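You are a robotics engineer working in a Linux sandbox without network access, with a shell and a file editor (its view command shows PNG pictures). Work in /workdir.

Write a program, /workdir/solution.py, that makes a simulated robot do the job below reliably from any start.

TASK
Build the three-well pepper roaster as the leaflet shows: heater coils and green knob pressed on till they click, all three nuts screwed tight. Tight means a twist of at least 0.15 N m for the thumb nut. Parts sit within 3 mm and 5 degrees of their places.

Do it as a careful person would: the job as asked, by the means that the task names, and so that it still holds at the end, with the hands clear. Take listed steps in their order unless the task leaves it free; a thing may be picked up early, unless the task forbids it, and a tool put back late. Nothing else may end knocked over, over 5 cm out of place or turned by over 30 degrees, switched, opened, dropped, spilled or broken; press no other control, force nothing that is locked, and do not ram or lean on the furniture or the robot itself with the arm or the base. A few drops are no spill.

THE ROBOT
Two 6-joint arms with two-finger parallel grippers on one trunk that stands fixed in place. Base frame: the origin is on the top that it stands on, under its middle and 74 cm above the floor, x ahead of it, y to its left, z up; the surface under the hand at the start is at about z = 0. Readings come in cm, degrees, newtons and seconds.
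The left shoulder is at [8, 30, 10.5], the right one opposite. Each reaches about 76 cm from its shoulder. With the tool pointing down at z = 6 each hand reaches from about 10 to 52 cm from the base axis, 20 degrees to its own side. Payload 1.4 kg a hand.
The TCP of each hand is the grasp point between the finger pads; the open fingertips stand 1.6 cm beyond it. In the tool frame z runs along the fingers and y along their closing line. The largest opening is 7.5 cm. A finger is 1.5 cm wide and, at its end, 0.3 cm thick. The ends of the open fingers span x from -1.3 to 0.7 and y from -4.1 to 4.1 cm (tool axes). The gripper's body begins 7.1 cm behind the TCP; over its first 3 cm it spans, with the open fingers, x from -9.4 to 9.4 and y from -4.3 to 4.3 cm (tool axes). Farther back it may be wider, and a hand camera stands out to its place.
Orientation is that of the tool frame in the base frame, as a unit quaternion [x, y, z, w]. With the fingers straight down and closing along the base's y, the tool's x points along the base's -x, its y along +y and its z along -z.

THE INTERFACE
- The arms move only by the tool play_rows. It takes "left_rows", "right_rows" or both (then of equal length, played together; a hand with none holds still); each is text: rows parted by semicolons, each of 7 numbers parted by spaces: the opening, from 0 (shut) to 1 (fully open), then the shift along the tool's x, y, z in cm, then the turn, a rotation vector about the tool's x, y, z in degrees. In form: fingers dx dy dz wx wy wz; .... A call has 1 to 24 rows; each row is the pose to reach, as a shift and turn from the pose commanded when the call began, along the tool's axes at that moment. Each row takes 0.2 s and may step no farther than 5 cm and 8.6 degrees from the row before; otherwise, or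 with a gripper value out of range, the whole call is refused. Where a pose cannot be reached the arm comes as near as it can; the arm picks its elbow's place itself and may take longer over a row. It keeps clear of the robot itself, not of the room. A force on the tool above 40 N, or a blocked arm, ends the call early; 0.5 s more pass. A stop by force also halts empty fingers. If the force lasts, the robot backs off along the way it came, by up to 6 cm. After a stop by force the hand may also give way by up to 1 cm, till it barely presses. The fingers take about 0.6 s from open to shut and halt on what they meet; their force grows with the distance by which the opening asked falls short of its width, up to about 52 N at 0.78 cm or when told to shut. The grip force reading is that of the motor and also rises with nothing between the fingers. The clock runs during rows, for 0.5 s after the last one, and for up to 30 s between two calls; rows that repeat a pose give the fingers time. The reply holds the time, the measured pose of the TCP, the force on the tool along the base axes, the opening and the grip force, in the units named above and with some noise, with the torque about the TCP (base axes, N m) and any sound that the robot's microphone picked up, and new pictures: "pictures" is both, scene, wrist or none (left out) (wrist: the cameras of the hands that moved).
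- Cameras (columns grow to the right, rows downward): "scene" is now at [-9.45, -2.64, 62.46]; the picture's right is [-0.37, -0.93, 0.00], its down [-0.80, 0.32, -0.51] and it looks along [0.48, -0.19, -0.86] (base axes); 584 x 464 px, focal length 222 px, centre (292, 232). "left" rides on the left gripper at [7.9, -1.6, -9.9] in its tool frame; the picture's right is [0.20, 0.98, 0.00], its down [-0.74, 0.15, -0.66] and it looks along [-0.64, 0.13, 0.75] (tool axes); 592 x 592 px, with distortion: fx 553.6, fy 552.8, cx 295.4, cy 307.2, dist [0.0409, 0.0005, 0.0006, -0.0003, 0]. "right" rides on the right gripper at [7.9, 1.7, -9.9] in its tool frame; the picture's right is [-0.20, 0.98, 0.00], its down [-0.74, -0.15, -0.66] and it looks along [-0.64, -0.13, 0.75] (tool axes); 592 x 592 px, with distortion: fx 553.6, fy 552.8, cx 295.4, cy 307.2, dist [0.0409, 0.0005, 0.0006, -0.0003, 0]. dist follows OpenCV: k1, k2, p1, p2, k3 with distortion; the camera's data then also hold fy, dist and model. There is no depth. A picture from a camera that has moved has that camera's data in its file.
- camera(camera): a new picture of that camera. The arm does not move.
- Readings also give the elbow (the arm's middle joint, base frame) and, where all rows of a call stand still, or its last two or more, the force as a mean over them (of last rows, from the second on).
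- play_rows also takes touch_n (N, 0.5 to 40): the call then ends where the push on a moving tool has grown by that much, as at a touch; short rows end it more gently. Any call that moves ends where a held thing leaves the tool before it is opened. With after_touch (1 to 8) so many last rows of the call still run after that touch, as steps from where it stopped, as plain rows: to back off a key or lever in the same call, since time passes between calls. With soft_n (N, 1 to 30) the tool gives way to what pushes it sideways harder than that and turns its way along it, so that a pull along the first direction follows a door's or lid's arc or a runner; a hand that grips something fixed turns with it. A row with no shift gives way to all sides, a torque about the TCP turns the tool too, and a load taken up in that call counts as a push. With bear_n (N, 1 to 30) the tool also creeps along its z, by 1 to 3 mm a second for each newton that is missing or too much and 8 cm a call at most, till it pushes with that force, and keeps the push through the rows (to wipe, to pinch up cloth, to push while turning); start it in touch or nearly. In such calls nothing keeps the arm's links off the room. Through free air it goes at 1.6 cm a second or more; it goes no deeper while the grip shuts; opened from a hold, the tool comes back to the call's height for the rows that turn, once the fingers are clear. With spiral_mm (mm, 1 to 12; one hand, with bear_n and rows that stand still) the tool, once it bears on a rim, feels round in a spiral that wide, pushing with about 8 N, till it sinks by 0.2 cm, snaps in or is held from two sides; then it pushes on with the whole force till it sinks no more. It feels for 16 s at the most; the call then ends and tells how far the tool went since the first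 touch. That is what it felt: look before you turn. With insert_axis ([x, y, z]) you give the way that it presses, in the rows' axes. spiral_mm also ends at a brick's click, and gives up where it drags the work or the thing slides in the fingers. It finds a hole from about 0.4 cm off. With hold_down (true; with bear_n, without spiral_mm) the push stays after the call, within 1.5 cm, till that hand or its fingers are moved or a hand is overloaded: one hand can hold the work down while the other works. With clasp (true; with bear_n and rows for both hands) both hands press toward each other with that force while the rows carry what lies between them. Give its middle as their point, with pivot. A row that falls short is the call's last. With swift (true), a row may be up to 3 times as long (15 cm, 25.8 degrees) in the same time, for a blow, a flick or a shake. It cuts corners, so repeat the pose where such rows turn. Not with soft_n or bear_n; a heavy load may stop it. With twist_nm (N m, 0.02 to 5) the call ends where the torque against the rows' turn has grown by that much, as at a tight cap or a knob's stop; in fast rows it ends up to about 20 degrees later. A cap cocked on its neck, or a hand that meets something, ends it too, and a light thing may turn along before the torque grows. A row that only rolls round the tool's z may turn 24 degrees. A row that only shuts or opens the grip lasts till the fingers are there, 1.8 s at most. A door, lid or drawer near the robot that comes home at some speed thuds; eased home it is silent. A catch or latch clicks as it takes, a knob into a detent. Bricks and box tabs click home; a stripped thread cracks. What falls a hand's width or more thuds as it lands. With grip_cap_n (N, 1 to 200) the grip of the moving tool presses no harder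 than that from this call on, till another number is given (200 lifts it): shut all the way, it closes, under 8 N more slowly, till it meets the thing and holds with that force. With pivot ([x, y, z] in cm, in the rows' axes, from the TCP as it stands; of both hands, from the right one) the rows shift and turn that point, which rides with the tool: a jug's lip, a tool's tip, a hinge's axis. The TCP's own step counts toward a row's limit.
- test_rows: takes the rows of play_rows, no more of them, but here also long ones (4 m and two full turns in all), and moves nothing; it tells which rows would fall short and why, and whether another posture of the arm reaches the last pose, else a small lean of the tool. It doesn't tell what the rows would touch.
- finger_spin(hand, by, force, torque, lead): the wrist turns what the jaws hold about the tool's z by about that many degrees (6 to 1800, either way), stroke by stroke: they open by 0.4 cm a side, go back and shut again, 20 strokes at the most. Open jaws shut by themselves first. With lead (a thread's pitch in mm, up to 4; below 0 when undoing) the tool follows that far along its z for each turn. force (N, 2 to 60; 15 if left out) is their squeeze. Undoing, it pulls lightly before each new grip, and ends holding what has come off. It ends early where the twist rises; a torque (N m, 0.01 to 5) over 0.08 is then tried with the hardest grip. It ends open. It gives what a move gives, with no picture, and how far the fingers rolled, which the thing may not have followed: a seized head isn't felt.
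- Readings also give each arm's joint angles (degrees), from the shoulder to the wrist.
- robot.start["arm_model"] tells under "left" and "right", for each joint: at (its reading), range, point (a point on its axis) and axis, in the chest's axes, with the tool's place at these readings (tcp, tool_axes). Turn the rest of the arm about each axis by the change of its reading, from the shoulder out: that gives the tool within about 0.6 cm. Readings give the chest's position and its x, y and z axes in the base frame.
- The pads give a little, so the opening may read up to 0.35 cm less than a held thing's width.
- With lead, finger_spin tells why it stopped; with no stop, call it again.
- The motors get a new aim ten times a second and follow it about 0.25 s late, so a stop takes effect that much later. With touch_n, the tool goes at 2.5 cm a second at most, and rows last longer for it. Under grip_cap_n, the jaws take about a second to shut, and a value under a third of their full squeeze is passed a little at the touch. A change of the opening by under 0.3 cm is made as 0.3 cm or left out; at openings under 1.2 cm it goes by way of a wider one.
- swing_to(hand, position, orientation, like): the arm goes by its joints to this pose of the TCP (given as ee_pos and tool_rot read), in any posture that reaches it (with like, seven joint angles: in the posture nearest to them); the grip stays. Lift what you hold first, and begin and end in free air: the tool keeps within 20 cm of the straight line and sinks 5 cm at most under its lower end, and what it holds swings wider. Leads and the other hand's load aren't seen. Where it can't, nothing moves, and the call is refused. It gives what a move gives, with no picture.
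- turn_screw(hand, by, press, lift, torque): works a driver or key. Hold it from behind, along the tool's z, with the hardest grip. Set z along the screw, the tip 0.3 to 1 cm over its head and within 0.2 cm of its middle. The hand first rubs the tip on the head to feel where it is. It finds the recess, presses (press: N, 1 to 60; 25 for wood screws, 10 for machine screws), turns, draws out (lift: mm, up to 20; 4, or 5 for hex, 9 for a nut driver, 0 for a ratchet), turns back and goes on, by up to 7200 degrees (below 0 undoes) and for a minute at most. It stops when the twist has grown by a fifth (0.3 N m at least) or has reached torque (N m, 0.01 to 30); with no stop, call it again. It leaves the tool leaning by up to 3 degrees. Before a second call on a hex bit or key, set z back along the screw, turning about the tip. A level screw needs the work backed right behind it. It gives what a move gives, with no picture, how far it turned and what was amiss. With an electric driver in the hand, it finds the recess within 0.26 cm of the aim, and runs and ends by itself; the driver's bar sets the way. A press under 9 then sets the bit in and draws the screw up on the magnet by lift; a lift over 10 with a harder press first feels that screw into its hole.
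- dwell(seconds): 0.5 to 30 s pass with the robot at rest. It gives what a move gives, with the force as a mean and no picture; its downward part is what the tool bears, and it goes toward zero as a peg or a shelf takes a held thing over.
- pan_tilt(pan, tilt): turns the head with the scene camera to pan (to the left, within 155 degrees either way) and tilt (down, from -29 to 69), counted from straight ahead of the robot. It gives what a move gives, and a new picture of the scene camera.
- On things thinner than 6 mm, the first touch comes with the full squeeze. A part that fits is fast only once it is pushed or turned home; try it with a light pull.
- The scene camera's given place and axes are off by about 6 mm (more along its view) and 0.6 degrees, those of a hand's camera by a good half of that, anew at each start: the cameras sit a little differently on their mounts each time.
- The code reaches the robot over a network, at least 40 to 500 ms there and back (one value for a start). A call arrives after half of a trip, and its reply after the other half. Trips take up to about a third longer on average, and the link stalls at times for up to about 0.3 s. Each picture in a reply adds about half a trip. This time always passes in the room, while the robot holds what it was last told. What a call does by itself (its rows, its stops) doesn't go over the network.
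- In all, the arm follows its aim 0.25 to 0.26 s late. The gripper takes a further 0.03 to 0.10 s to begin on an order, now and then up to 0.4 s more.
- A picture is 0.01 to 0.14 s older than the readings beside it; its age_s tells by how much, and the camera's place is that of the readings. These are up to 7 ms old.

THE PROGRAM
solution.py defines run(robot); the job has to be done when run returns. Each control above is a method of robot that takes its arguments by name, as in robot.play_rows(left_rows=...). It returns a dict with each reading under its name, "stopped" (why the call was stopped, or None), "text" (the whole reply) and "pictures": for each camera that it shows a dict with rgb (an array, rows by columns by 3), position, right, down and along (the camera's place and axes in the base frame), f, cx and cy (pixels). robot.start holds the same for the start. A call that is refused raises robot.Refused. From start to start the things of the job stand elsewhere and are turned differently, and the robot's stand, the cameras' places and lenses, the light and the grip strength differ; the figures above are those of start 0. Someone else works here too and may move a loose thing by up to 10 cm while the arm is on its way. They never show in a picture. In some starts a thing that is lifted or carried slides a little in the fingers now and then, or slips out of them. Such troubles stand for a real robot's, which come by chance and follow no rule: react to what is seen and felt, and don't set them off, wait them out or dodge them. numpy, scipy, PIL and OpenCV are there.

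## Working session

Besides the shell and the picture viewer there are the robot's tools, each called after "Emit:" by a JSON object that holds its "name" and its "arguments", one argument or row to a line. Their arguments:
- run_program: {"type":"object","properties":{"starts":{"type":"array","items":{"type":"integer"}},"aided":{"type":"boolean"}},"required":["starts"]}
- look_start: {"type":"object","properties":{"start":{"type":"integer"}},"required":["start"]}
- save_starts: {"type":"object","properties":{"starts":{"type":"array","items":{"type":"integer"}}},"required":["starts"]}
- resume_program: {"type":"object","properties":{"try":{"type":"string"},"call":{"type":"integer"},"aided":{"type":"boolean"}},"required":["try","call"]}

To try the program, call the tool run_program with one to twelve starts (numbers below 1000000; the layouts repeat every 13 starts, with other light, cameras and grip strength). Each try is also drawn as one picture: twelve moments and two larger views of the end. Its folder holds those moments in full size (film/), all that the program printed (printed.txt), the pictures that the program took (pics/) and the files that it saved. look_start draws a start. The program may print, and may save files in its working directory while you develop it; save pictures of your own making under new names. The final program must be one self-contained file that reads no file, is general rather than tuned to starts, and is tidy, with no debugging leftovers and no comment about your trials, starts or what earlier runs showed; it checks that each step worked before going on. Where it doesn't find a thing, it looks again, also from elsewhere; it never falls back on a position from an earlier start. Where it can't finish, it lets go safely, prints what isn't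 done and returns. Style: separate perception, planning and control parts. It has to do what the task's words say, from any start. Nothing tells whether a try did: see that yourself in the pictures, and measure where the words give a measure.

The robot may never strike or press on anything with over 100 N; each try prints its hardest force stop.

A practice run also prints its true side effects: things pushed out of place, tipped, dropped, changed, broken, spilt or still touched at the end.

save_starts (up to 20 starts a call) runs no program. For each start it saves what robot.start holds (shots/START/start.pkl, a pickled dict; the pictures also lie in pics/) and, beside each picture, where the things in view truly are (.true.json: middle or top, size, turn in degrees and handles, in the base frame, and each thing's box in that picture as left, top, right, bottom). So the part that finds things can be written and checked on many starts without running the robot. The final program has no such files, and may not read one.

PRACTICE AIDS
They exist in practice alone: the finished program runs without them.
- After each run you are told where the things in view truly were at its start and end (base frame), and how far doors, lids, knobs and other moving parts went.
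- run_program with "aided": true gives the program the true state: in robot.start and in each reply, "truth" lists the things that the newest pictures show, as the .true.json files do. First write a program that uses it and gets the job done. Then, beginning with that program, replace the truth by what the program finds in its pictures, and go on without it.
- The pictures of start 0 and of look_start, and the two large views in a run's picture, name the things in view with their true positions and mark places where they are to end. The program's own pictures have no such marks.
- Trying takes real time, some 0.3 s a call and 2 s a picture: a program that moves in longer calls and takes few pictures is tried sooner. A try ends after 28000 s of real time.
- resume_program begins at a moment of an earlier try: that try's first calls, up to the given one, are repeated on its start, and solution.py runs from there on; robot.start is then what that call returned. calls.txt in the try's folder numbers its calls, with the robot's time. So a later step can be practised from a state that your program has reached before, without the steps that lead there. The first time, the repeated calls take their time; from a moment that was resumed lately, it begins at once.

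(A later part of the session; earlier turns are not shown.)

```bash
cd /workdir/dev && wc -l p*.py dbg.py
```

```text
   119 p0_head.py
    69 p1_shapes.py
   151 p2_robot.py
   259 p3_vision.py
   162 p4_fit.py
   356 p5_world.py
   421 p6_plan.py
   242 p7_control.py
   428 p8_job.py
    94 dbg.py
  2301 total
```

```bash
cd /workdir/dev && cat p0_head.py p1_shapes.py
```

```text
"""Assembles the three-well pepper roaster with two arms.

Layout: geometry helpers, the parts' shapes, perception, planning, control, the job.
Lengths are in cm, angles in degrees, poses are 4 x 4 matrices in the robot's base frame.
"""
from itertools import chain, islice, permutations, product, takewhile, tee

import cv2
import numpy as np
from scipy import ndimage
from scipy.linalg import block_diag
from scipy.spatial import ConvexHull
from scipy.spatial.distance import cdist
from scipy.spatial.transform import Rotation

# ======================================================================================
# Geometry helpers
# ======================================================================================
UP, ORIGIN = np.array([0.0, 0.0, 1.0]), np.zeros(3)


def turn(vector):
    """Rotation matrix of a rotation vector in degrees."""
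    return cv2.Rodrigues(np.radians(np.asarray(vector, float)))[0]


def turn_vector(matrix):
    return Rotation.from_matrix(matrix).as_rotvec(degrees=True)


def about_x(angle):
    c, s = np.cos(np.radians(angle)), np.sin(np.radians(angle))
    return np.array([[1, 0, 0], [0, c, -s], [0, s, c]])


def about_y(angle):
    c, s = np.cos(np.radians(angle)), np.sin(np.radians(angle))
    return np.array([[c, 0, s], [0, 1, 0], [-s, 0, c]])


def about_z(angle):
    c, s = np.cos(np.radians(angle)), np.sin(np.radians(angle))
    return np.array([[c, -s, 0], [s, c, 0], [0, 0, 1]])


def pose(position=(0, 0, 0), rotation=None):
    result = np.eye(4)
    result[:3, 3] = position
    if rotation is not None:
        result[:3, :3] = rotation
    return result


def inverse(frame):
    return pose(-frame[:3, :3].T @ frame[:3, 3], frame[:3, :3].T)


def carry(frame, points):
    return np.asarray(points, float) @ frame[:3, :3].T + frame[:3, 3]


def shifted(frame, shift):
    return pose(frame[:3, 3] + shift, frame[:3, :3])


def twist_motion(twist, pivot):
    """Rigid motion of a twist (shift, rotation vector) taken about a pivot."""
    rotation = turn(twist[3:])
    return pose(pivot + twist[:3] - rotation @ pivot, rotation)


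def motion_twist(motion, pivot):
    return np.r_[carry(motion, pivot) - pivot, turn_vector(motion[:3, :3])]


def frame_twists(frame, pivot):
    """Matrix that takes a twist in a frame's own axes to a twist about the pivot in the outer axes."""
    rotation = frame[:3, :3]
    lever = np.radians(np.cross(rotation.T, pivot - frame[:3, 3])).T
    return np.block([[rotation, lever], [np.zeros((3, 3)), rotation]])


def spread_of(shift, angle):
    """Square root of a pose's covariance from its standard deviations along and about the axes."""
    return np.diag(np.maximum(np.r_[np.broadcast_to(shift, 3), np.broadcast_to(angle, 3)], 1e-3))


def unit(vector):
    vector = np.asarray(vector, float)
    return vector / np.maximum(np.linalg.norm(vector, axis=-1, keepdims=True), 1e-9)


def direction(angle):
    return np.array([np.cos(np.radians(angle)), np.sin(np.radians(angle)), 0.0])


def bearing(vector):
    return float(np.degrees(np.arctan2(vector[1], vector[0])))


def wrapped(angle, period=360.0):
    return (angle + period / 2) % period - period / 2


def lean(frame):
    """Angle between a frame's z axis and the vertical."""
    return float(np.degrees(np.arccos(np.clip(frame[2, 2], -1, 1))))


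def aligning(source, target):
    """Smallest rotation that takes one direction into another."""
    axis = np.cross(source, target)
    return turn(unit(axis) * np.degrees(np.arctan2(np.linalg.norm(axis), np.dot(source, target))))


def flat_distance(a, b):
    return float(np.hypot(a[0] - b[0], a[1] - b[1]))


# ======================================================================================
# The parts: each is a stack of upright cylinders with holes, its origin under its middle
# ======================================================================================
(UNKNOWN, MAT, BLACK, PLINTH, BRASS, STEEL, CLAY, CLAY_INSIDE, COIL_RIM, COIL_SIDE, COIL_INSIDE,
 ENAMEL, ENAMEL_RIM, PLATE_FACE, RED, GREEN, BRASS_SIDE, SHADE, LID_FACE) = range(19)
LOOKS = np.array([(0, 0, 0), (88, 112, 134), (38, 38, 40), (150, 143, 132), (113, 83, 31), (130, 130, 130),
                  (135, 76, 48), (80, 43, 28), (165, 161, 152), (85, 84, 80), (105, 101, 94),
                  (130, 125, 104), (185, 179, 152), (125, 122, 116), (120, 42, 36), (45, 89, 51), (62, 54, 22),
                  (50, 48, 46), (125, 120, 116)], float)
SHINY = np.isin(np.arange(len(LOOKS)), (UNKNOWN, STEEL))
MAT_REACH = 56.0


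class Solid:
    """An upright cylinder. `looks` are the materials of its faces, its side and its holes' walls.

    `rough` is how far flutes, threads or chamfers take its edges from the plain shape.
    """

    def __init__(self, radius, foot, top, looks, at=(0.0, 0.0), bore=None, holes=(), outlined=True, rough=0.02):
        self.x, self.y, self.rough = at[0], at[1], rough
        self.radius, self.foot, self.top, self.outlined = radius, foot, top, outlined
        self.looks = (looks,) * 3 if np.isscalar(looks) else looks
        self.holes = list(holes) + ([(self.x, self.y, bore)] if bore else [])


class Body:
    def __init__(self, solids, frame):
        self.solids, self.frame = solids, frame
        self.radius = max(np.hypot(solid.x, solid.y) + solid.radius for solid in solids)
        self.height = max(solid.top for solid in solids)

    @property
    def place(self):
        return self.frame[:3, 3]


FLOOR, LEDGE, ROD_TOP = 3.2, 2.4, 15.6
RINGS = [4.6 * direction(angle) for angle in (0, 120, 240)]
RODS = [7.0 * direction(angle) for angle in (60, 180, 300)]
SHAFT = 11.5 * direction(180)
SHAPES = {
    "base": [Solid(9.35, 1.0, LEDGE, BLACK), Solid(9.35, 0.0, 1.0, BLACK, outlined=False),
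             Solid(8.6, LEDGE, 2.93, PLINTH), Solid(8.4, 2.93, FLOOR, PLINTH),
             Solid(2.3, 0.0, 2.2, BLACK, at=SHAFT, outlined=False),
             Solid(0.28, 2.2, 3.17, (COIL_RIM, BLACK, BLACK), at=SHAFT)]
    + [Solid(3.84, FLOOR, 3.85, BRASS, at=ring, bore=3.58) for ring in RINGS]
    + [Solid(0.286, FLOOR, ROD_TOP, STEEL, at=rod) for rod in RODS],
    "shell": [Solid(9.0, 0.0, 11.2, (ENAMEL_RIM, ENAMEL, ENAMEL), bore=8.74)]
    + [Solid(9.01, stripe, stripe + 0.49, RED, bore=8.95) for stripe in (1.4, 9.32)],
    "plate": [Solid(9.31, 0.02, 0.58, (PLATE_FACE, SHADE, SHADE),
                    holes=[(*ring[:2], 3.1) for ring in RINGS] + [(*rod[:2], 0.38) for rod in RODS]),
              Solid(0.79, 0.58, 2.8, BLACK)],
    "well": [Solid(2.985, 0.35, 11.17, (CLAY, CLAY, CLAY_INSIDE), bore=2.53, rough=0.035),
             Solid(2.7, 0.0, 1.0, CLAY_INSIDE, outlined=False)],
    "coil": [Solid(3.5, 6.67, 7.4, COIL_RIM, bore=3.19), Solid(3.47, 1.6, 6.67, COIL_SIDE, bore=3.25, rough=0.05),
             Solid(3.49, 0.25, 1.6, COIL_RIM, bore=3.25),
             Solid(3.3, 0.0, 7.0, (COIL_RIM, COIL_INSIDE, COIL_INSIDE), bore=3.1, outlined=False)],
    "lid": [Solid(3.05, 0.8, 1.1, (LID_FACE, STEEL, STEEL)), Solid(0.88, 1.53, 3.06, RED, rough=0.03),
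            Solid(0.75, 3.06, 3.22, RED, rough=0.03), Solid(1.0, 1.1, 1.53, LID_FACE, outlined=False),
            Solid(2.3, 0.0, 0.8, SHADE, outlined=False)],
    "nut": [Solid(1.1, 0.04, 1.38, (BRASS, BRASS_SIDE, SHADE), bore=0.37, rough=0.055)],
    "knob": [Solid(1.245, 0.9, 1.645, GREEN), Solid(1.31, 0.04, 0.9, GREEN, rough=0.08)],
}
COUNTS = {"base": 1, "shell": 1, "plate": 1, "coil": 3, "well": 3, "lid": 3, "nut": 3, "knob": 1}
PERIOD = {"base": 360, "plate": 120}
WEIGHT = {"shell": 2.0, "plate": 1.0, "well": 1.0, "coil": 1.0, "lid": 0.2, "nut": 0.2, "knob": 0.1}
```

```bash
cd /workdir/dev && cat p2_robot.py p3_vision.py
```

```text
# ======================================================================================
# The robot: the arms' kinematics and their bulk
# ======================================================================================
SHOULDER = {"left": np.array([6.0, 30.0, 10.49]), "right": np.array([6.0, -30.0, 10.49])}
MIRROR, OTHER = {"left": -1.0, "right": 1.0}, {"left": "right", "right": "left"}
PARKED = np.array([0.0, -43.0, 98.0, 65.0, 90.0, 0.0])
JOINT_LOW = np.array([-148.0, -88.0, 2.0, -88.0, 2.0, -118.0])
JOINT_HIGH = np.array([173.0, 118.0, 175.0, 88.0, 178.0, 118.0])
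SHOULDER_OUT, UPPER_ARM, FOREARM, FOREARM_BEND = 2.0, 26.403, 25.221, 13.751
WRIST, HAND, TCP_OFFSET = 7.4, 16.625, 4.4
FINGERS_DOWN = np.diag([-1.0, 1.0, -1.0])


def hand_rotation(heading, pitch=0.0, roll=0.0):
    """Fingers down, leaning by `pitch` toward `heading`, then rolled about their own axis."""
    return about_z(heading) @ about_y(-pitch) @ FINGERS_DOWN @ about_z(roll)


def linkage(side, joints):
    """The tool's pose, and a point on and the axis of each joint."""
    sign = MIRROR[side]
    swing = about_z(sign * joints[0])
    across = swing[:, 1]
    shoulder = SHOULDER[side] + SHOULDER_OUT * swing[:, 0]
    elbow = shoulder + UPPER_ARM * (swing @ about_y(joints[1]))[:, 2]
    wrist = elbow + FOREARM * (swing @ about_y(joints[1] + joints[2] - FOREARM_BEND))[:, 2]
    bent = swing @ about_y(joints[1] + joints[2] + joints[3] - 180)
    hub = wrist - WRIST * bent[:, 2]
    tool = bent @ about_x(sign * (90 - joints[4])) @ FINGERS_DOWN @ about_z(sign * joints[5])
    points = np.array([SHOULDER[side], shoulder, elbow, wrist, hub, hub])
    axes = np.array([sign * UP, across, across, across, -sign * bent[:, 0], sign * tool[:, 2]])
    return pose(hub + HAND * tool[:, 2] + TCP_OFFSET * tool[:, 0], tool), points, axes


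def tool_pose(side, joints):
    return linkage(side, joints)[0]


def joints_for(side, tool):
    """Joint angles for a pose of the tool, or None where the arm is too short."""
    sign, fingers = MIRROR[side], tool[:3, 2]
    hub = tool[:3, 3] - HAND * fingers - TCP_OFFSET * tool[:3, 0] - SHOULDER[side]
    heading = bearing(hub)
    out, across = direction(heading), direction(heading + 90)
    pitch = np.arctan2(fingers @ out, -fingers[2])
    wrist = np.array([hub @ out - SHOULDER_OUT - WRIST * np.sin(pitch), hub[2] + WRIST * np.cos(pitch)])
    span = np.linalg.norm(wrist)
    elbow = (UPPER_ARM ** 2 + FOREARM ** 2 - span ** 2) / (2 * UPPER_ARM * FOREARM)
    if abs(elbow) > 1:
        return None
    inner = np.arccos(np.clip((UPPER_ARM ** 2 + span ** 2 - FOREARM ** 2) / (2 * UPPER_ARM * span), -1, 1))
    second = np.degrees(np.arctan2(wrist[0], wrist[1]) - inner)
    third = 180 - np.degrees(np.arccos(elbow)) + FOREARM_BEND
    aside = np.degrees(np.arcsin(np.clip(fingers @ across, -1, 1)))
    rest = (about_z(heading) @ about_y(-np.degrees(pitch)) @ about_x(aside) @ FINGERS_DOWN).T @ tool[:3, :3]
    return np.array([sign * heading, second, third, 180 - np.degrees(pitch) - second - third,
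                     90 - sign * aside, sign * bearing(rest[:, 0])])


def joint_room(joints):
    """Degrees to the nearest joint limit. Those of a nearly straight elbow are worth less."""
    if joints is None:
        return -90.0
    return float(min((joints - JOINT_LOW).min(), (JOINT_HIGH - joints).min(), (joints[2] - 20) / 3))


def joint_twists(side, joints, pivot):
    """Twist about the pivot for one degree of each joint, as columns."""
    _, points, axes = linkage(side, joints)
    return np.vstack([np.radians(np.cross(axes, pivot - points)).T, axes.T])


def weight_torques(side, joints):
    """What the arm's own weight puts on each joint, in N m."""
    tool, points, axes = linkage(side, joints)
    masses = [(1.5, (points[1] + points[2]) / 2, 2), (1.0, (points[2] + points[3]) / 2, 3), (0.5, points[3], 3),
              (0.4, points[4], 4), (0.9, carry(tool, (-3, 0, -11)), 6)]
    torques = np.zeros(6)
    for mass, middle, borne in masses:
        lever = middle - points[:borne]
        torques[:borne] += 0.0981 * mass * (lever[:, 0] * axes[:borne, 1] - lever[:, 1] * axes[:borne, 0])
    return torques


STIFFNESS = np.radians([80.0, 80.0, 80.0, 10.0, 10.0, 10.0])
FRICTION = np.array([0.33, 0.7, 0.85, 0.9, 0.8, 0.7])


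def bearing_down(side, joints, force, point):
    """How far the joints' commands have to lead them for the tool to bear down at a point with a force."""
    return -force * np.degrees(joint_twists(side, joints, point)[2]) / 100 / STIFFNESS


WIDEST, TIP = 7.5, 1.6
# A finger's cross sections in the tool frame: z, front x, back x, inner and outer y beyond half the gap.
FINGER = np.array([(1.6, 0.6, -0.54, -0.06, 0.19), (0.6, 0.58, -1.7, 0.0, 0.42), (-0.6, 0.53, -2.71, 0.06, 0.62),
                   (-2.6, 0.54, -4.48, 0.19, 1.41), (-4.8, 0.6, -9.0, 0.31, 2.27), (-6.3, 0.6, -9.9, 0.38, 2.83)])
HOUSING = np.array([(-6.35, 0.9, -10.0, -4.0, 4.0), (-8.5, 0.9, -10.0, -4.0, 4.0)])
CAMERA_CASE = np.array([(0.0, 2.0, -2.0, -2.0, 2.0), (-2.6, 2.0, -2.0, -2.0, 2.0)])
CAMERA_MOUNT = {"left": pose((7.89, -1.66, -9.93), turn((-34.41, -27.98, 74.76))),
                "right": pose((7.89, 1.66, -9.93), turn((-29.49, -36.2, 96.85)))}
POLE = (np.array([-1.0, 0.0, 3.0]), np.array([-12.0, 0.0, 60.0]), 4.0)
FEET = ([Body([Solid(4.8, 0, 4.0, UNKNOWN)], pose(POLE[0] * (1, 1, 0)))]
        + [Body([Solid(4.6, 0, 13.5, UNKNOWN)] + [Solid(4.0, 0, 0.8, UNKNOWN, at=(0, y)) for y in (-6.5, 6.5)],
                pose(shoulder * (1, 1, 0))) for shoulder in SHOULDER.values()])


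def corners(sections):
    """The four corners of each cross section, as (section, corner, xyz)."""
    return sections[:, [[1, 3, 0], [2, 3, 0], [2, 4, 0], [1, 4, 0]]]


def finger_blocks(gap):
    one = corners(FINGER) + (0, gap / 2, 0)
    return [one, one * (1, -1, 1)]


def hand_blocks(side, gap):
    return finger_blocks(gap) + [corners(HOUSING), carry(CAMERA_MOUNT[side], corners(CAMERA_CASE))]


def arm_capsules(side, joints):
    """The links behind the gripper, each as two ends and a radius."""
    tool, points, axes = linkage(side, joints)
    _, shoulder, elbow, wrist, hub, _ = points
    outward = -axes[4] * MIRROR[side]
    knee = elbow + 0.238 * np.cross(wrist - elbow, axes[2]) + 0.056 * (wrist - elbow)
    return [(shoulder, elbow, 4.2), (elbow, knee, 5.4), (knee, wrist, 4.0), (wrist, wrist + 6 * outward, 3.6),
            (hub + 4 * outward, hub + 8 * outward, 3.4), (hub, carry(tool, (-TCP_OFFSET, 0, -10.5)), 3.3),
            (carry(tool, (-1, 0, -12)), carry(tool @ CAMERA_MOUNT[side], (0, 0, -3)), 1.6)]


# The robot keeps these points of a right hand out of these capsules on its body, each two ends and a radius.
GUARDED_HAND = np.array([(x, sign * y, z) for sign in (-1, 1) for x, y, z in
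                         ((-7.7, 5.1, -6.7), (-5.2, 4.9, -5.5), (-2.7, 4.6, -4.2), (-0.2, 4.4, -3.0), (-0.4, 5.2, -6.6),
                          (-8.1, 2.4, -8.0), (-0.9, 1.8, -0.1))] + [(8.2, 2.0, -12.5)])
GUARDED_BODY = ([(2.3, 0, 3.7, -23, 0, 60, 4.3), (-0.7, -3.5, 4.5, -0.7, 3.5, 4.5, 4.0)]
                + [(6, y, 0, 6, y, 8.2, 4.6) for y in (-30, 30)]
                + [(7.1, y - 7.8, z, 7.1, y + 7.8, z, 4.0) for y in (-30, 30) for z in (2.0, 4.9)])


def guard_gap(side, joints):
    """How far a commanded posture is from those that the robot refuses, lest it meet itself."""
    tool, points, axes = linkage(side, joints)
    places = np.vstack([carry(tool, GUARDED_HAND * (1, MIRROR[side], 1)), points[4] - 8.6 * MIRROR[side] * axes[4]])[:, None]
    body = np.vstack([GUARDED_BODY, np.r_[points[1], points[2], 6.0]])
    starts, spans = body[:, :3], body[:, 3:6] - body[:, :3]
    shares = np.clip(((places - starts) * spans).sum(-1) / (spans ** 2).sum(-1), 0, 1)
    return (np.linalg.norm(places - starts - shares[..., None] * spans, axis=-1) - body[:, 6]).min()


# ======================================================================================
# Perception: cameras, and fitting the parts' outlines to the pictures
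# ======================================================================================
OPPONENT = np.array([[0.25, 0.35, 0.15], [1.0, -1.0, 0.0], [0.5, 0.5, -1.0]])


class View:
    """One picture with its camera. `frame` has the picture's right, down and along as axes.

    `cover` holds for each pixel how far the camera sees before the robot is in the way.
    """

    def __init__(self, picture):
        axes = np.array([picture["right"], picture["down"], picture["along"]], float).T
        left, _, right = np.linalg.svd(axes)
        self.frame = pose(picture["position"], left @ right)
        self.focal = np.array([picture["f"], picture.get("fy", picture["f"])], float)
        self.centre = np.array([picture["cx"], picture["cy"]], float)
        self.bend = np.array(picture.get("dist", np.zeros(5)), float)
        self.rgb = np.asarray(picture["rgb"], np.float32)
        self.cover = np.full(self.rgb.shape[:2], np.inf, np.float32)
        self.camera = self.colour = None

    def mat_gain(self):
        """The gains that give the blue mat its usual colour, or None with too little of it in view."""
        red, green, blue = self.rgb[::3, ::3].reshape(-1, 3).T
        mat = (blue > 1.25 * red) & (green > 1.08 * red) & (blue > 1.05 * green) & (blue > 70)
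        if mat.mean() < 0.08:
            return None
        mat &= blue >= np.median(blue[mat])
        return LOOKS[MAT] / [np.median(channel[mat]) for channel in (red, green, blue)]

    def balance(self, gain):
        self.rgb = self.rgb * np.asarray(gain, np.float32)
        self.colour = cv2.GaussianBlur(self.rgb, (0, 0), 0.7) @ OPPONENT.T.astype(np.float32)

    @property
    def eye(self):
        return self.frame[:3, 3]

    def depth(self, points):
        return (np.asarray(points, float) - self.eye) @ self.frame[:3, 2]

    def project(self, points):
        local = (np.asarray(points, float) - self.eye) @ self.frame[:3, :3]
        flat = local[..., :2] / np.maximum(local[..., 2:], 0.5)
        square = np.minimum((flat ** 2).sum(-1, keepdims=True), 2.0)
        return flat * (1 + self.bend[0] * square + self.bend[1] * square ** 2) * self.focal + self.centre

    def rays(self, pixels):
        bent = (np.asarray(pixels, float) - self.centre) / self.focal
        flat = bent
        for _ in range(3):
            square = (flat ** 2).sum(-1, keepdims=True)
            flat = bent / (1 + self.bend[0] * square + self.bend[1] * square ** 2)
        return unit(np.concatenate([flat, np.ones_like(flat[..., :1])], -1)) @ self.frame[:3, :3].T

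    def on_level(self, pixels, height):
        rays = self.rays(pixels)
        return self.eye + rays * (height - self.eye[2]) / np.minimum(rays[..., 2:], -1e-3)

    @property
    def hidden(self):
        return self.cover < np.inf

    def sight(self, pixels, border=4):
        """How far the camera sees at these pixels: not at all outside the picture."""
        rows, columns = self.cover.shape
        inside = ((pixels > border) & (pixels < np.array([columns, rows]) - 1 - border)).all(-1)
        index = np.where(inside[..., None], np.round(pixels), 0).astype(int)
        return np.where(inside, self.cover[index[..., 1], index[..., 0]], 0.0)

    def covers(self, body):
        """Whether a fair share of a body lies in the picture."""
        middle = carry(body.frame, UP * body.height / 2)
        margin = 0.6 * max(body.radius, body.height / 2) * self.focal / max(self.depth(middle), 1)
        return self.depth(middle) > 2 and (np.abs(self.project(middle) - self.centre) < self.centre + margin).all()

    def silhouette(self, blocks=(), capsules=()):
        """The pixels that these blocks (rows of cross sections) and capsules cover."""
        mask = np.zeros(self.cover.shape, np.uint8)
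        for block in blocks:
            for piece in zip(block, block[1:]):
                piece = np.vstack(piece)
                if self.depth(piece).min() > 1:
                    cv2.fillConvexPoly(mask, cv2.convexHull(np.int32(16 * self.project(piece))), 1, shift=4)
        for start, end, radius in capsules:
            middles = np.linspace(start, end, 2 + int(3 * np.linalg.norm(end - start) / radius))
            for middle, depth in zip(middles, self.depth(middles)):
                if depth > radius:
                    size = self.focal[0] * radius * np.linalg.norm(middle - self.eye) / depth ** 2
                    cv2.circle(mask, tuple(int(v) for v in self.project(middle)), int(size), 1, -1)
        return mask

    def distances(self, blocks):
        """For each pixel, the distance to the nearest of these blocks."""
        result = np.full(self.cover.shape, np.inf, np.float32)
        for block in blocks:
            for piece in zip(block, block[1:]):
                rows, columns = np.nonzero(self.silhouette([piece]))
                planes = ConvexHull(np.vstack(piece)).equations
                along = self.rays(np.c_[columns, rows]) @ planes[:, :3].T
                ahead = -(planes[:, :3] @ self.eye + planes[:, 3]) / np.minimum(along, -1e-6)
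                farthest = np.linalg.norm(np.vstack(piece) - self.eye, axis=1).max()
                enter = np.clip(np.where(along < 0, ahead, 0).max(1, initial=0), 0, farthest)
                result[rows, columns] = np.minimum(result[rows, columns], enter)
        return result

    def sample(self, image, pixels):
        pixels = pixels.astype(np.float32)
        return cv2.remap(image, pixels[..., 0], pixels[..., 1], cv2.INTER_LINEAR, borderMode=cv2.BORDER_REPLICATE)


def _inside_cylinder(origin, rays, x, y, radius):
    """Where rays enter and leave an endless upright cylinder."""
    ox, oy = origin[0] - x, origin[1] - y
    a = rays[:, 0] ** 2 + rays[:, 1] ** 2 + 1e-12
    b = ox * rays[:, 0] + oy * rays[:, 1]
    square = b * b - a * (ox * ox + oy * oy - radius * radius)
    root = np.sqrt(np.maximum(square, 0))
    return np.where(square > 0, (-b - root) / a, np.inf), np.where(square > 0, (-b + root) / a, -np.inf)


def cast(eye, rays, bodies):
    """Distance and material of what each ray meets first."""
    distance = np.where(rays[:, 2] < -1e-3, -eye[2] / np.minimum(rays[:, 2], -1e-3), 1e3)
    ground = eye + rays * distance[:, None]
    material = np.where((rays[:, 2] < -1e-3) & (ground[:, 0] < MAT_REACH), MAT, UNKNOWN)
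    distance = distance + 3.0
    for body in bodies:
        origin = carry(inverse(body.frame), eye)
        local = rays @ body.frame[:3, :3]
        slope = np.where(np.abs(local[:, 2]) < 1e-9, 1e-9, local[:, 2])
        for solid in body.solids:
            enter, leave = _inside_cylinder(origin, local, solid.x, solid.y, solid.radius)
            low, high = (solid.foot - origin[2]) / slope, (solid.top - origin[2]) / slope
            face = np.minimum(low, high)
            hit, last = np.maximum(enter, face), np.minimum(leave, np.maximum(low, high))
            look = np.where(enter > face, solid.looks[1], solid.looks[0])
            for x, y, radius in solid.holes:
                enter, leave = _inside_cylinder(origin, local, x, y, radius)
                through = (enter < hit) & (hit < leave)
                hit, look = np.where(through, leave, hit), np.where(through, solid.looks[2], look)
            nearer = (hit < last) & (hit > 0) & (hit < distance)
            distance, material = np.where(nearer, hit, distance), np.where(nearer, look, material)
    return distance, material


def _outline_points(view, body, spacing):
    """Points, tangents and roughness along a body's rims and silhouettes, about `spacing` pixels apart."""
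    origin = carry(inverse(body.frame), view.eye)
    points, tangents, roughness = [], [], []
    for solid in body.solids:
        if not solid.outlined:
            continue
        offset = origin - [solid.x, solid.y, (solid.foot + solid.top) / 2]
        step = spacing * max(np.linalg.norm(offset) - solid.radius / 2, 4.0) / view.focal[0]
        circles = [(solid.x, solid.y, solid.radius + 0.002)] + [(x, y, r - 0.002) for x, y, r in solid.holes]
        for x, y, radius in circles:
            angles = np.linspace(0, 2 * np.pi, max(10, int(2 * np.pi * radius / step)), endpoint=False)
            for height in (solid.foot + 0.002, solid.top + 0.002):
                points.append(np.c_[x + radius * np.cos(angles), y + radius * np.sin(angles), 0 * angles + height])
                tangents.append(np.c_[-np.sin(angles), np.cos(angles), 0 * angles])
        away = np.hypot(offset[0], offset[1])
        if away > solid.radius * 1.05:
            count = max(1, int((solid.top - solid.foot) / step))
            heights = solid.foot + (np.arange(count) + 0.5) / count * (solid.top - solid.foot)
            for side in (-1, 1):
                angle = np.arctan2(offset[1], offset[0]) + side * np.arccos(solid.radius / away)
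                foot = np.array([solid.x, solid.y]) + (solid.radius + 0.002) * np.array([np.cos(angle), np.sin(angle)])
                points.append(np.c_[np.tile(foot, (count, 1)), heights])
                tangents.append(np.tile(UP, (count, 1)))
        roughness += [solid.rough] * (sum(map(len, points)) - len(roughness))
    return carry(body.frame, np.vstack(points)), np.vstack(tangents) @ body.frame[:3, :3].T, np.array(roughness)


class Outline:
    """The edges that something should show in a view, with the change of colour across each."""

    def __init__(self, view, points, normals, contrast, unsure, roughness=0.0):
        self.view, self.points, self.normals, self.unsure = view, points, normals, unsure
        self.pixels, self.contrast = view.project(points), unit(contrast)
        self.away = np.linalg.norm(points - view.eye, axis=1)[:, None]
        self.slack = np.hypot(1.0, roughness * view.focal[0] / self.away[:, 0])
        self.expected = np.where(unsure, 30.0, np.linalg.norm(contrast, axis=1))

    def __len__(self):
        return len(self.points)

    def strength(self, change):
        """How well changes of colour (edge, position, channel) agree with the expected ones."""
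        along = (change * self.contrast[:, None]).sum(-1)
        size = np.linalg.norm(change, axis=-1)
        agreeing = np.maximum(along, 0) ** 3 / (size ** 2 + 1e-6)
        return np.where(self.unsure[:, None], 0.6 * size, agreeing)

    def search(self, reach):
        """Offset along each normal to the best edge in the picture, and a weight for it."""
        steps = np.arange(-reach - 1.5, reach + 1.6, 0.5)
        spots = self.pixels[:, None] + steps[None, :, None] * self.normals[:, None]
        along = np.c_[self.normals[:, 1], -self.normals[:, 0]][:, None]
        colours = sum(self.view.sample(self.view.colour, spots + k * along) for k in (-1.5, 0, 1.5)) / 3
        strength = self.strength(colours[:, 4:] - colours[:, :-4]) * (self.view.sight(spots[:, 2:-2], 1) > self.away)
        steps = steps[2:-2]
        peak = (strength[:, 1:-1] >= strength[:, :-2]) & (strength[:, 1:-1] > strength[:, 2:])
        merit = np.tanh(strength[:, 1:-1] / (0.25 * self.expected[:, None] + 5))
        best = np.argmax(peak * merit * np.exp(-0.5 * (steps[1:-1] / (0.8 * reach)) ** 2), axis=1)
        index = np.arange(len(best))
        before, at, after = (strength[index, best + k] for k in range(3))
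        offset = steps[best + 1] + 0.25 * (before - after) / np.minimum(before - 2 * at + after, -1e-6)
        weight = peak[index, best] * np.clip((at - 3.0) / (0.12 * self.expected + 4), 0, 1)
        return np.where(weight > 0, offset, 0.0), weight * np.where(self.unsure, 0.5, 1.0)

    def slopes(self, pivot):
        """Pixels that each edge moves along its normal for each component of a twist about the pivot."""
        pull = np.stack([((self.view.project(self.points + 0.01 * axis) - self.pixels) * self.normals).sum(1)
                         for axis in np.eye(3)], 1) / 0.01
        return np.c_[pull, np.radians(np.cross(self.points - pivot, pull))]


def _normals(view, points, tangents):
    along = unit(view.project(points + 0.01 * tangents) - view.project(points))
    return np.c_[-along[:, 1], along[:, 0]]


def body_outline(view, body, others, spacing, beyond=False):
    """The edges of a body that the others leave in view; with `beyond`, also those just out of sight."""
    points, tangents, roughness = _outline_points(view, body, spacing)
    pixels = view.project(points)
    away = np.linalg.norm(points - view.eye, axis=1)
    keep = (np.abs(pixels - view.centre) < view.centre + 60).all(-1) if beyond else view.sight(pixels) > away
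    keep &= view.depth(points) > 2
    points, tangents, roughness, pixels, away = (found[keep] for found in (points, tangents, roughness, pixels, away))
    normals = _normals(view, points, tangents)
    rays = np.vstack([unit(points - view.eye), view.rays(pixels - 1.2 * normals), view.rays(pixels + 1.2 * normals)])
    distance, material = (found.reshape(3, -1) for found in cast(view.eye, rays, [body] + others))
    sight = view.sight(pixels)
    material = np.where((sight > away) & (sight < distance), BLACK, material)
    contrast = (LOOKS[material[2]] - LOOKS[material[1]]) @ OPPONENT.T
    unsure = SHINY[material[1]] | SHINY[material[2]]
    keep = ((distance[0] > away - 0.06) & (material[1] != material[2])
            & (unsure | (np.linalg.norm(contrast, axis=1) > 14)))
    return Outline(view, points[keep], normals[keep], contrast[keep], unsure[keep], roughness[keep])


def finger_outline(view, blocks, spacing):
    """The silhouette of the dark fingers' ends."""
    edges = [(block[level, k], block[level + 1, k]) for block in blocks for level in range(3) for k in range(4)]
    edges += [(block[0, k], block[0, k - 1]) for block in blocks for k in range(4)]
    counts = [1 + int(40 * np.linalg.norm(end - start) / spacing) for start, end in edges]
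    points = np.vstack([np.linspace(*edge, count + 2)[1:-1] for edge, count in zip(edges, counts)])
    normals = _normals(view, points, np.repeat([unit(end - start) for start, end in edges], counts, axis=0))
    mask, pixels = view.silhouette(blocks).astype(np.float32), view.project(points)
    step = (view.sample(mask, (pixels - 2.5 * normals)[None]) - view.sample(mask, (pixels + 2.5 * normals)[None]))[0]
    keep = (np.abs(step) > 0.8) & (view.sight(pixels) > 0)
    contrast = step[keep, None] * ((LOOKS[MAT] - LOOKS[BLACK]) @ OPPONENT.T * (1, 0.5, 0.5))
    return Outline(view, points[keep], normals[keep], contrast, np.zeros(keep.sum(), bool))
```

```bash
cd /workdir/dev && cat p4_fit.py
```

```text
EDGE_NOISE = 2.0


class Fit:
    """Result of laying an outline on a picture: the twist found, its covariance, and the share of edges seen."""

    def __init__(self, twist, spread, share=0.0, count=0.0, merit=-1e3):
        self.twist, self.spread, self.share, self.count, self.merit = twist, spread, share, count, merit


def _first_guesses(outline, pivot, root, count=3):
    """Slides the outline over the picture, the three ways in which it is least certain, and keeps the best twists."""
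    if len(outline) < 8:
        return [np.zeros(6)]
    view, pick = outline.view, np.linspace(0, len(outline) - 1, min(len(outline), 200)).astype(int)
    points, pixels = outline.points[pick], outline.pixels[pick]
    flow = 100 * np.stack([view.project(carry(twist_motion(0.01 * column, pivot), points)) - pixels
                           for column in root.T], -1)
    _, sizes, ways = np.linalg.svd(flow.reshape(-1, 6) / np.sqrt(len(pick)), full_matrices=False)
    if sizes[0] < 2.5:
        return [np.zeros(6)]
    axes = [np.linspace(-2.6, 2.6, 2 * min(int(2.6 * size / 3.0), most) + 1) if size > 2 else np.zeros(1)
            for size, most in zip(sizes, (24, 24, 2))]
    grid = np.stack(np.meshgrid(*axes, indexing="ij"), -1)
    draws = grid.reshape(-1, 3) @ ways[:3]
    spots = pixels[:, None] + (flow @ draws.T).transpose(0, 2, 1)
    soft = cv2.GaussianBlur(view.colour, (0, 0), 1.6)
    step = 2.8 * outline.normals[pick][:, None]
    change = view.sample(soft, spots + step) - view.sample(soft, spots - step)
    outline.contrast, outline.unsure = outline.contrast[pick], outline.unsure[pick]
    merit = np.tanh(outline.strength(change) / (0.4 * outline.expected[pick, None] + 6)) - 0.15
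    merit = merit * (view.sight(spots) > outline.away[pick]) * np.where(outline.unsure, 0.4, 1.0)[:, None]
    merit = ndimage.gaussian_filter(merit.sum(0).reshape(grid.shape[:3]), (0.6, 0.6, 0)) * np.exp(-0.03 * (grid ** 2).sum(-1))
    peaks = np.flatnonzero(merit == ndimage.maximum_filter(merit, 3))
    peaks = peaks[np.argsort(-merit.ravel()[peaks])][:count]
    return [root @ draws[k] for k in peaks if merit.ravel()[k] >= 0.6 * merit.max()] or [np.zeros(6)]


def _refine(sketch, pivot, spread, twist, reaches):
    """Gauss-Newton steps that draw the outline onto the picture's edges, against the prior."""
    prior = np.linalg.inv(spread)
    for reach in reaches:
        outline = sketch(twist_motion(twist, pivot), 1.0 if reach < 4 else 1.4, False)
        if not len(outline):
            return Fit(twist, spread)
        offsets, weights = outline.search(reach + outline.slack.mean() - 1)
        offsets, slopes = offsets / outline.slack, outline.slopes(pivot + twist[:3]) / outline.slack[:, None]
        step = np.zeros(6)
        for scale in np.geomspace(reach, max(0.3 * reach, 0.8), 5):
            trust = weights / (1 + ((offsets - slopes @ step) / scale) ** 2) ** 2 / (EDGE_NOISE * max(scale, 1.0)) ** 2
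            normal = slopes.T @ (trust[:, None] * slopes) + prior
            step = np.linalg.solve(normal, slopes.T @ (trust * offsets) - prior @ twist)
        twist = np.r_[twist[:3] + step[:3], turn_vector(turn(step[3:]) @ turn(twist[3:]))]
    due = np.where(outline.unsure, 0.5, 1.0).sum()
    seen = (weights * np.exp(-0.5 * ((offsets - slopes @ step) / 1.2) ** 2)).sum()
    return Fit(twist, np.linalg.inv(normal), seen / due, seen, seen - 0.25 * due - 0.5 * twist @ prior @ twist)


def fit_outline(sketch, pivot, spread):
    """The twist about the pivot that lays `sketch(motion, coarseness, beyond)` best on its picture."""
    starts = _first_guesses(sketch(np.eye(4), 1.2, True), pivot, np.linalg.cholesky(spread))
    best = max((_refine(sketch, pivot, spread, start, (8, 5, 4, 3)) for start in starts), key=lambda fit: fit.merit)
    return _refine(sketch, pivot, spread, best.twist, (3, 2.5))


# ======================================================================================
# Perception: searching a picture for a part that stands anywhere on the table
# ======================================================================================
TABLE_X, TABLE_Y = (1.0, 55.0), (-85.0, 62.0)
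UNSEEN, FAINT = 0.3, (UNKNOWN, STEEL, SHADE, BRASS_SIDE)


def table_grid(step):
    return np.stack(np.meshgrid(np.arange(*TABLE_X, step), np.arange(*TABLE_Y, step), [0.0], indexing="ij"), -1)[:, :, 0]


def _tone(rgb):
    """Two measures of hue and one of brightness."""
    logs = np.log(rgb + 10.0)
    return np.stack([logs[..., 0] - logs[..., 1], logs[..., 2] - logs[..., 1], logs[..., 1]], -1)


def likeness(tones, material):
    """How much each pixel looks like a material, from 0 to 1."""
    tone = _tone(LOOKS[material])
    tolerance = np.r_[0.09 + 0.25 * np.abs(tone[:2]), 0.5]
    return np.exp(-0.5 * (((tones - tone) / tolerance) ** 2).sum(-1)).astype(np.float32)


def _probes(kind, elevation, yaw):
    """Points on and just beside a part, with their materials, as seen from its +x side."""
    body = Body(SHAPES[kind], pose(rotation=about_z(yaw)))
    middle, axes = UP * body.height / 2, about_y(-elevation)
    steps = np.linspace(-1.25, 1.25, 25) * np.hypot(body.radius, body.height / 2)
    targets = middle + (steps[:, None, None] * axes[:, 1] + steps[None, :, None] * axes[:, 2]).reshape(-1, 3)
    eye = middle + 50 * axes[:, 0]
    distance, material = cast(eye, unit(targets - eye), [body])
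    on_body = (material != MAT) & (material != UNKNOWN)
    square = on_body.reshape(25, 25)
    beside = (ndimage.binary_dilation(square, iterations=2) & ~ndimage.binary_dilation(square)).ravel()
    beside |= (ndimage.binary_fill_holes(square) & ~square).ravel()
    points = np.where(on_body[:, None], eye + unit(targets - eye) * distance[:, None], targets)
    groups = [(look, points[material == look]) for look in set(material[on_body]) if look not in FAINT]
    groups = [(look, found) for look, found in groups if len(found) >= 0.04 * on_body.sum()] + [(MAT, points[beside])]
    return [(look, found[np.linspace(0, len(found) - 1, min(len(found), 30)).astype(int)]) for look, found in groups]


def likely_poses(view, kind, free, count):
    """Poses on the table at which the picture has this kind's colours, best first."""
    body = Body(SHAPES[kind], np.eye(4))
    grid = table_grid(np.clip(body.radius / 4.5, 0.3, 1.3))
    middles = grid + UP * body.height / 2
    sight = unit(view.eye - middles)
    usable = (view.depth(middles) > 5) & (np.abs(view.project(middles) - view.centre) < view.centre).all(-1) & free(grid)
    elevations = np.round(np.degrees(np.arcsin(sight[..., 2])) / 12) * 12
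    tones, maps = _tone(cv2.GaussianBlur(view.rgb, (0, 0), 0.8)), {}
    scores, yaws = np.zeros(usable.shape), np.zeros(usable.shape)
    for elevation in np.unique(elevations[usable]):
        cells = usable & (elevations == elevation)
        toward = unit(sight[cells] * (1, 1, 0))
        axes = np.stack([toward, np.cross(UP, toward), np.broadcast_to(UP, toward.shape)], 1)
        for yaw in np.arange(0, PERIOD.get(kind, 20), 20):
            logs, weights, hidden = 0.0, 0.0, 0.0
            for look, points in _probes(kind, elevation, yaw):
                if look not in maps:
                    maps[look] = np.pad(np.where(view.hidden, UNSEEN, likeness(tones, look)), 1, constant_values=UNSEEN)
                pixels = view.project(grid[cells][:, None] + points @ axes) + 1.5
                pixels = np.clip(pixels, 0, np.array(maps[look].shape[::-1]) - 1).astype(int)
                seen = maps[look][pixels[..., 1], pixels[..., 0]]
                weight = np.sqrt(len(points))
                logs, weights = logs + weight * np.log(seen.mean(1) + 0.02), weights + weight
                hidden = hidden + weight * np.isclose(seen, UNSEEN).mean(1)
            score = np.exp(logs / weights) * (hidden < 0.45 * weights)
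            yaws[cells] = np.where(score > scores[cells], yaw + np.degrees(np.arctan2(toward[:, 1], toward[:, 0])),
                                   yaws[cells])
            scores[cells] = np.maximum(score, scores[cells])
    peaks = np.argwhere((scores == ndimage.maximum_filter(scores, 7)) & (scores > 0.3))
    peaks = sorted(map(tuple, peaks), key=lambda peak: -scores[peak])[:count]
    return [pose(grid[peak], about_z(yaws[peak])) for peak in peaks]


def mat_showing(view, body, others):
    """The share of a body's visible surface at which the picture shows the blue mat instead."""
    middle = carry(body.frame, UP * body.height / 2)
    steps = np.linspace(-1, 1, 41) * np.hypot(body.radius, body.height / 2)
    targets = middle + (steps[:, None, None] * view.frame[:3, 0] + steps[None, :, None] * view.frame[:3, 1]).reshape(-1, 3)
    rays, pixels = unit(targets - view.eye), view.project(targets)
    distance, material = cast(view.eye, rays, [body])
    shown = (~np.isin(material, (MAT, UNKNOWN, STEEL, SHADE)) & (distance < cast(view.eye, rays, others)[0])
             & (view.sight(pixels) > distance))
    red, green, blue = view.sample(view.rgb, pixels[None])[0].T
    return ((blue > 1.25 * red) & (blue > 1.05 * green))[shown].mean() if shown.any() else 0.0


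def box_showing(view, frame):
    """How well a view bears out the dark control box of a base at this pose, from -1 to 1."""
    spots = carry(frame, [SHAFT + (x, y, 2.2) for x in (-1.2, 0, 1.0) for y in (-1.1, 1.1)])
    pixels = view.project(spots)
    tones = _tone(view.sample(view.rgb, pixels[None])[0])
    return np.mean((likeness(tones, BLACK) - likeness(tones, MAT)) * (view.sight(pixels) > 1e3))
```

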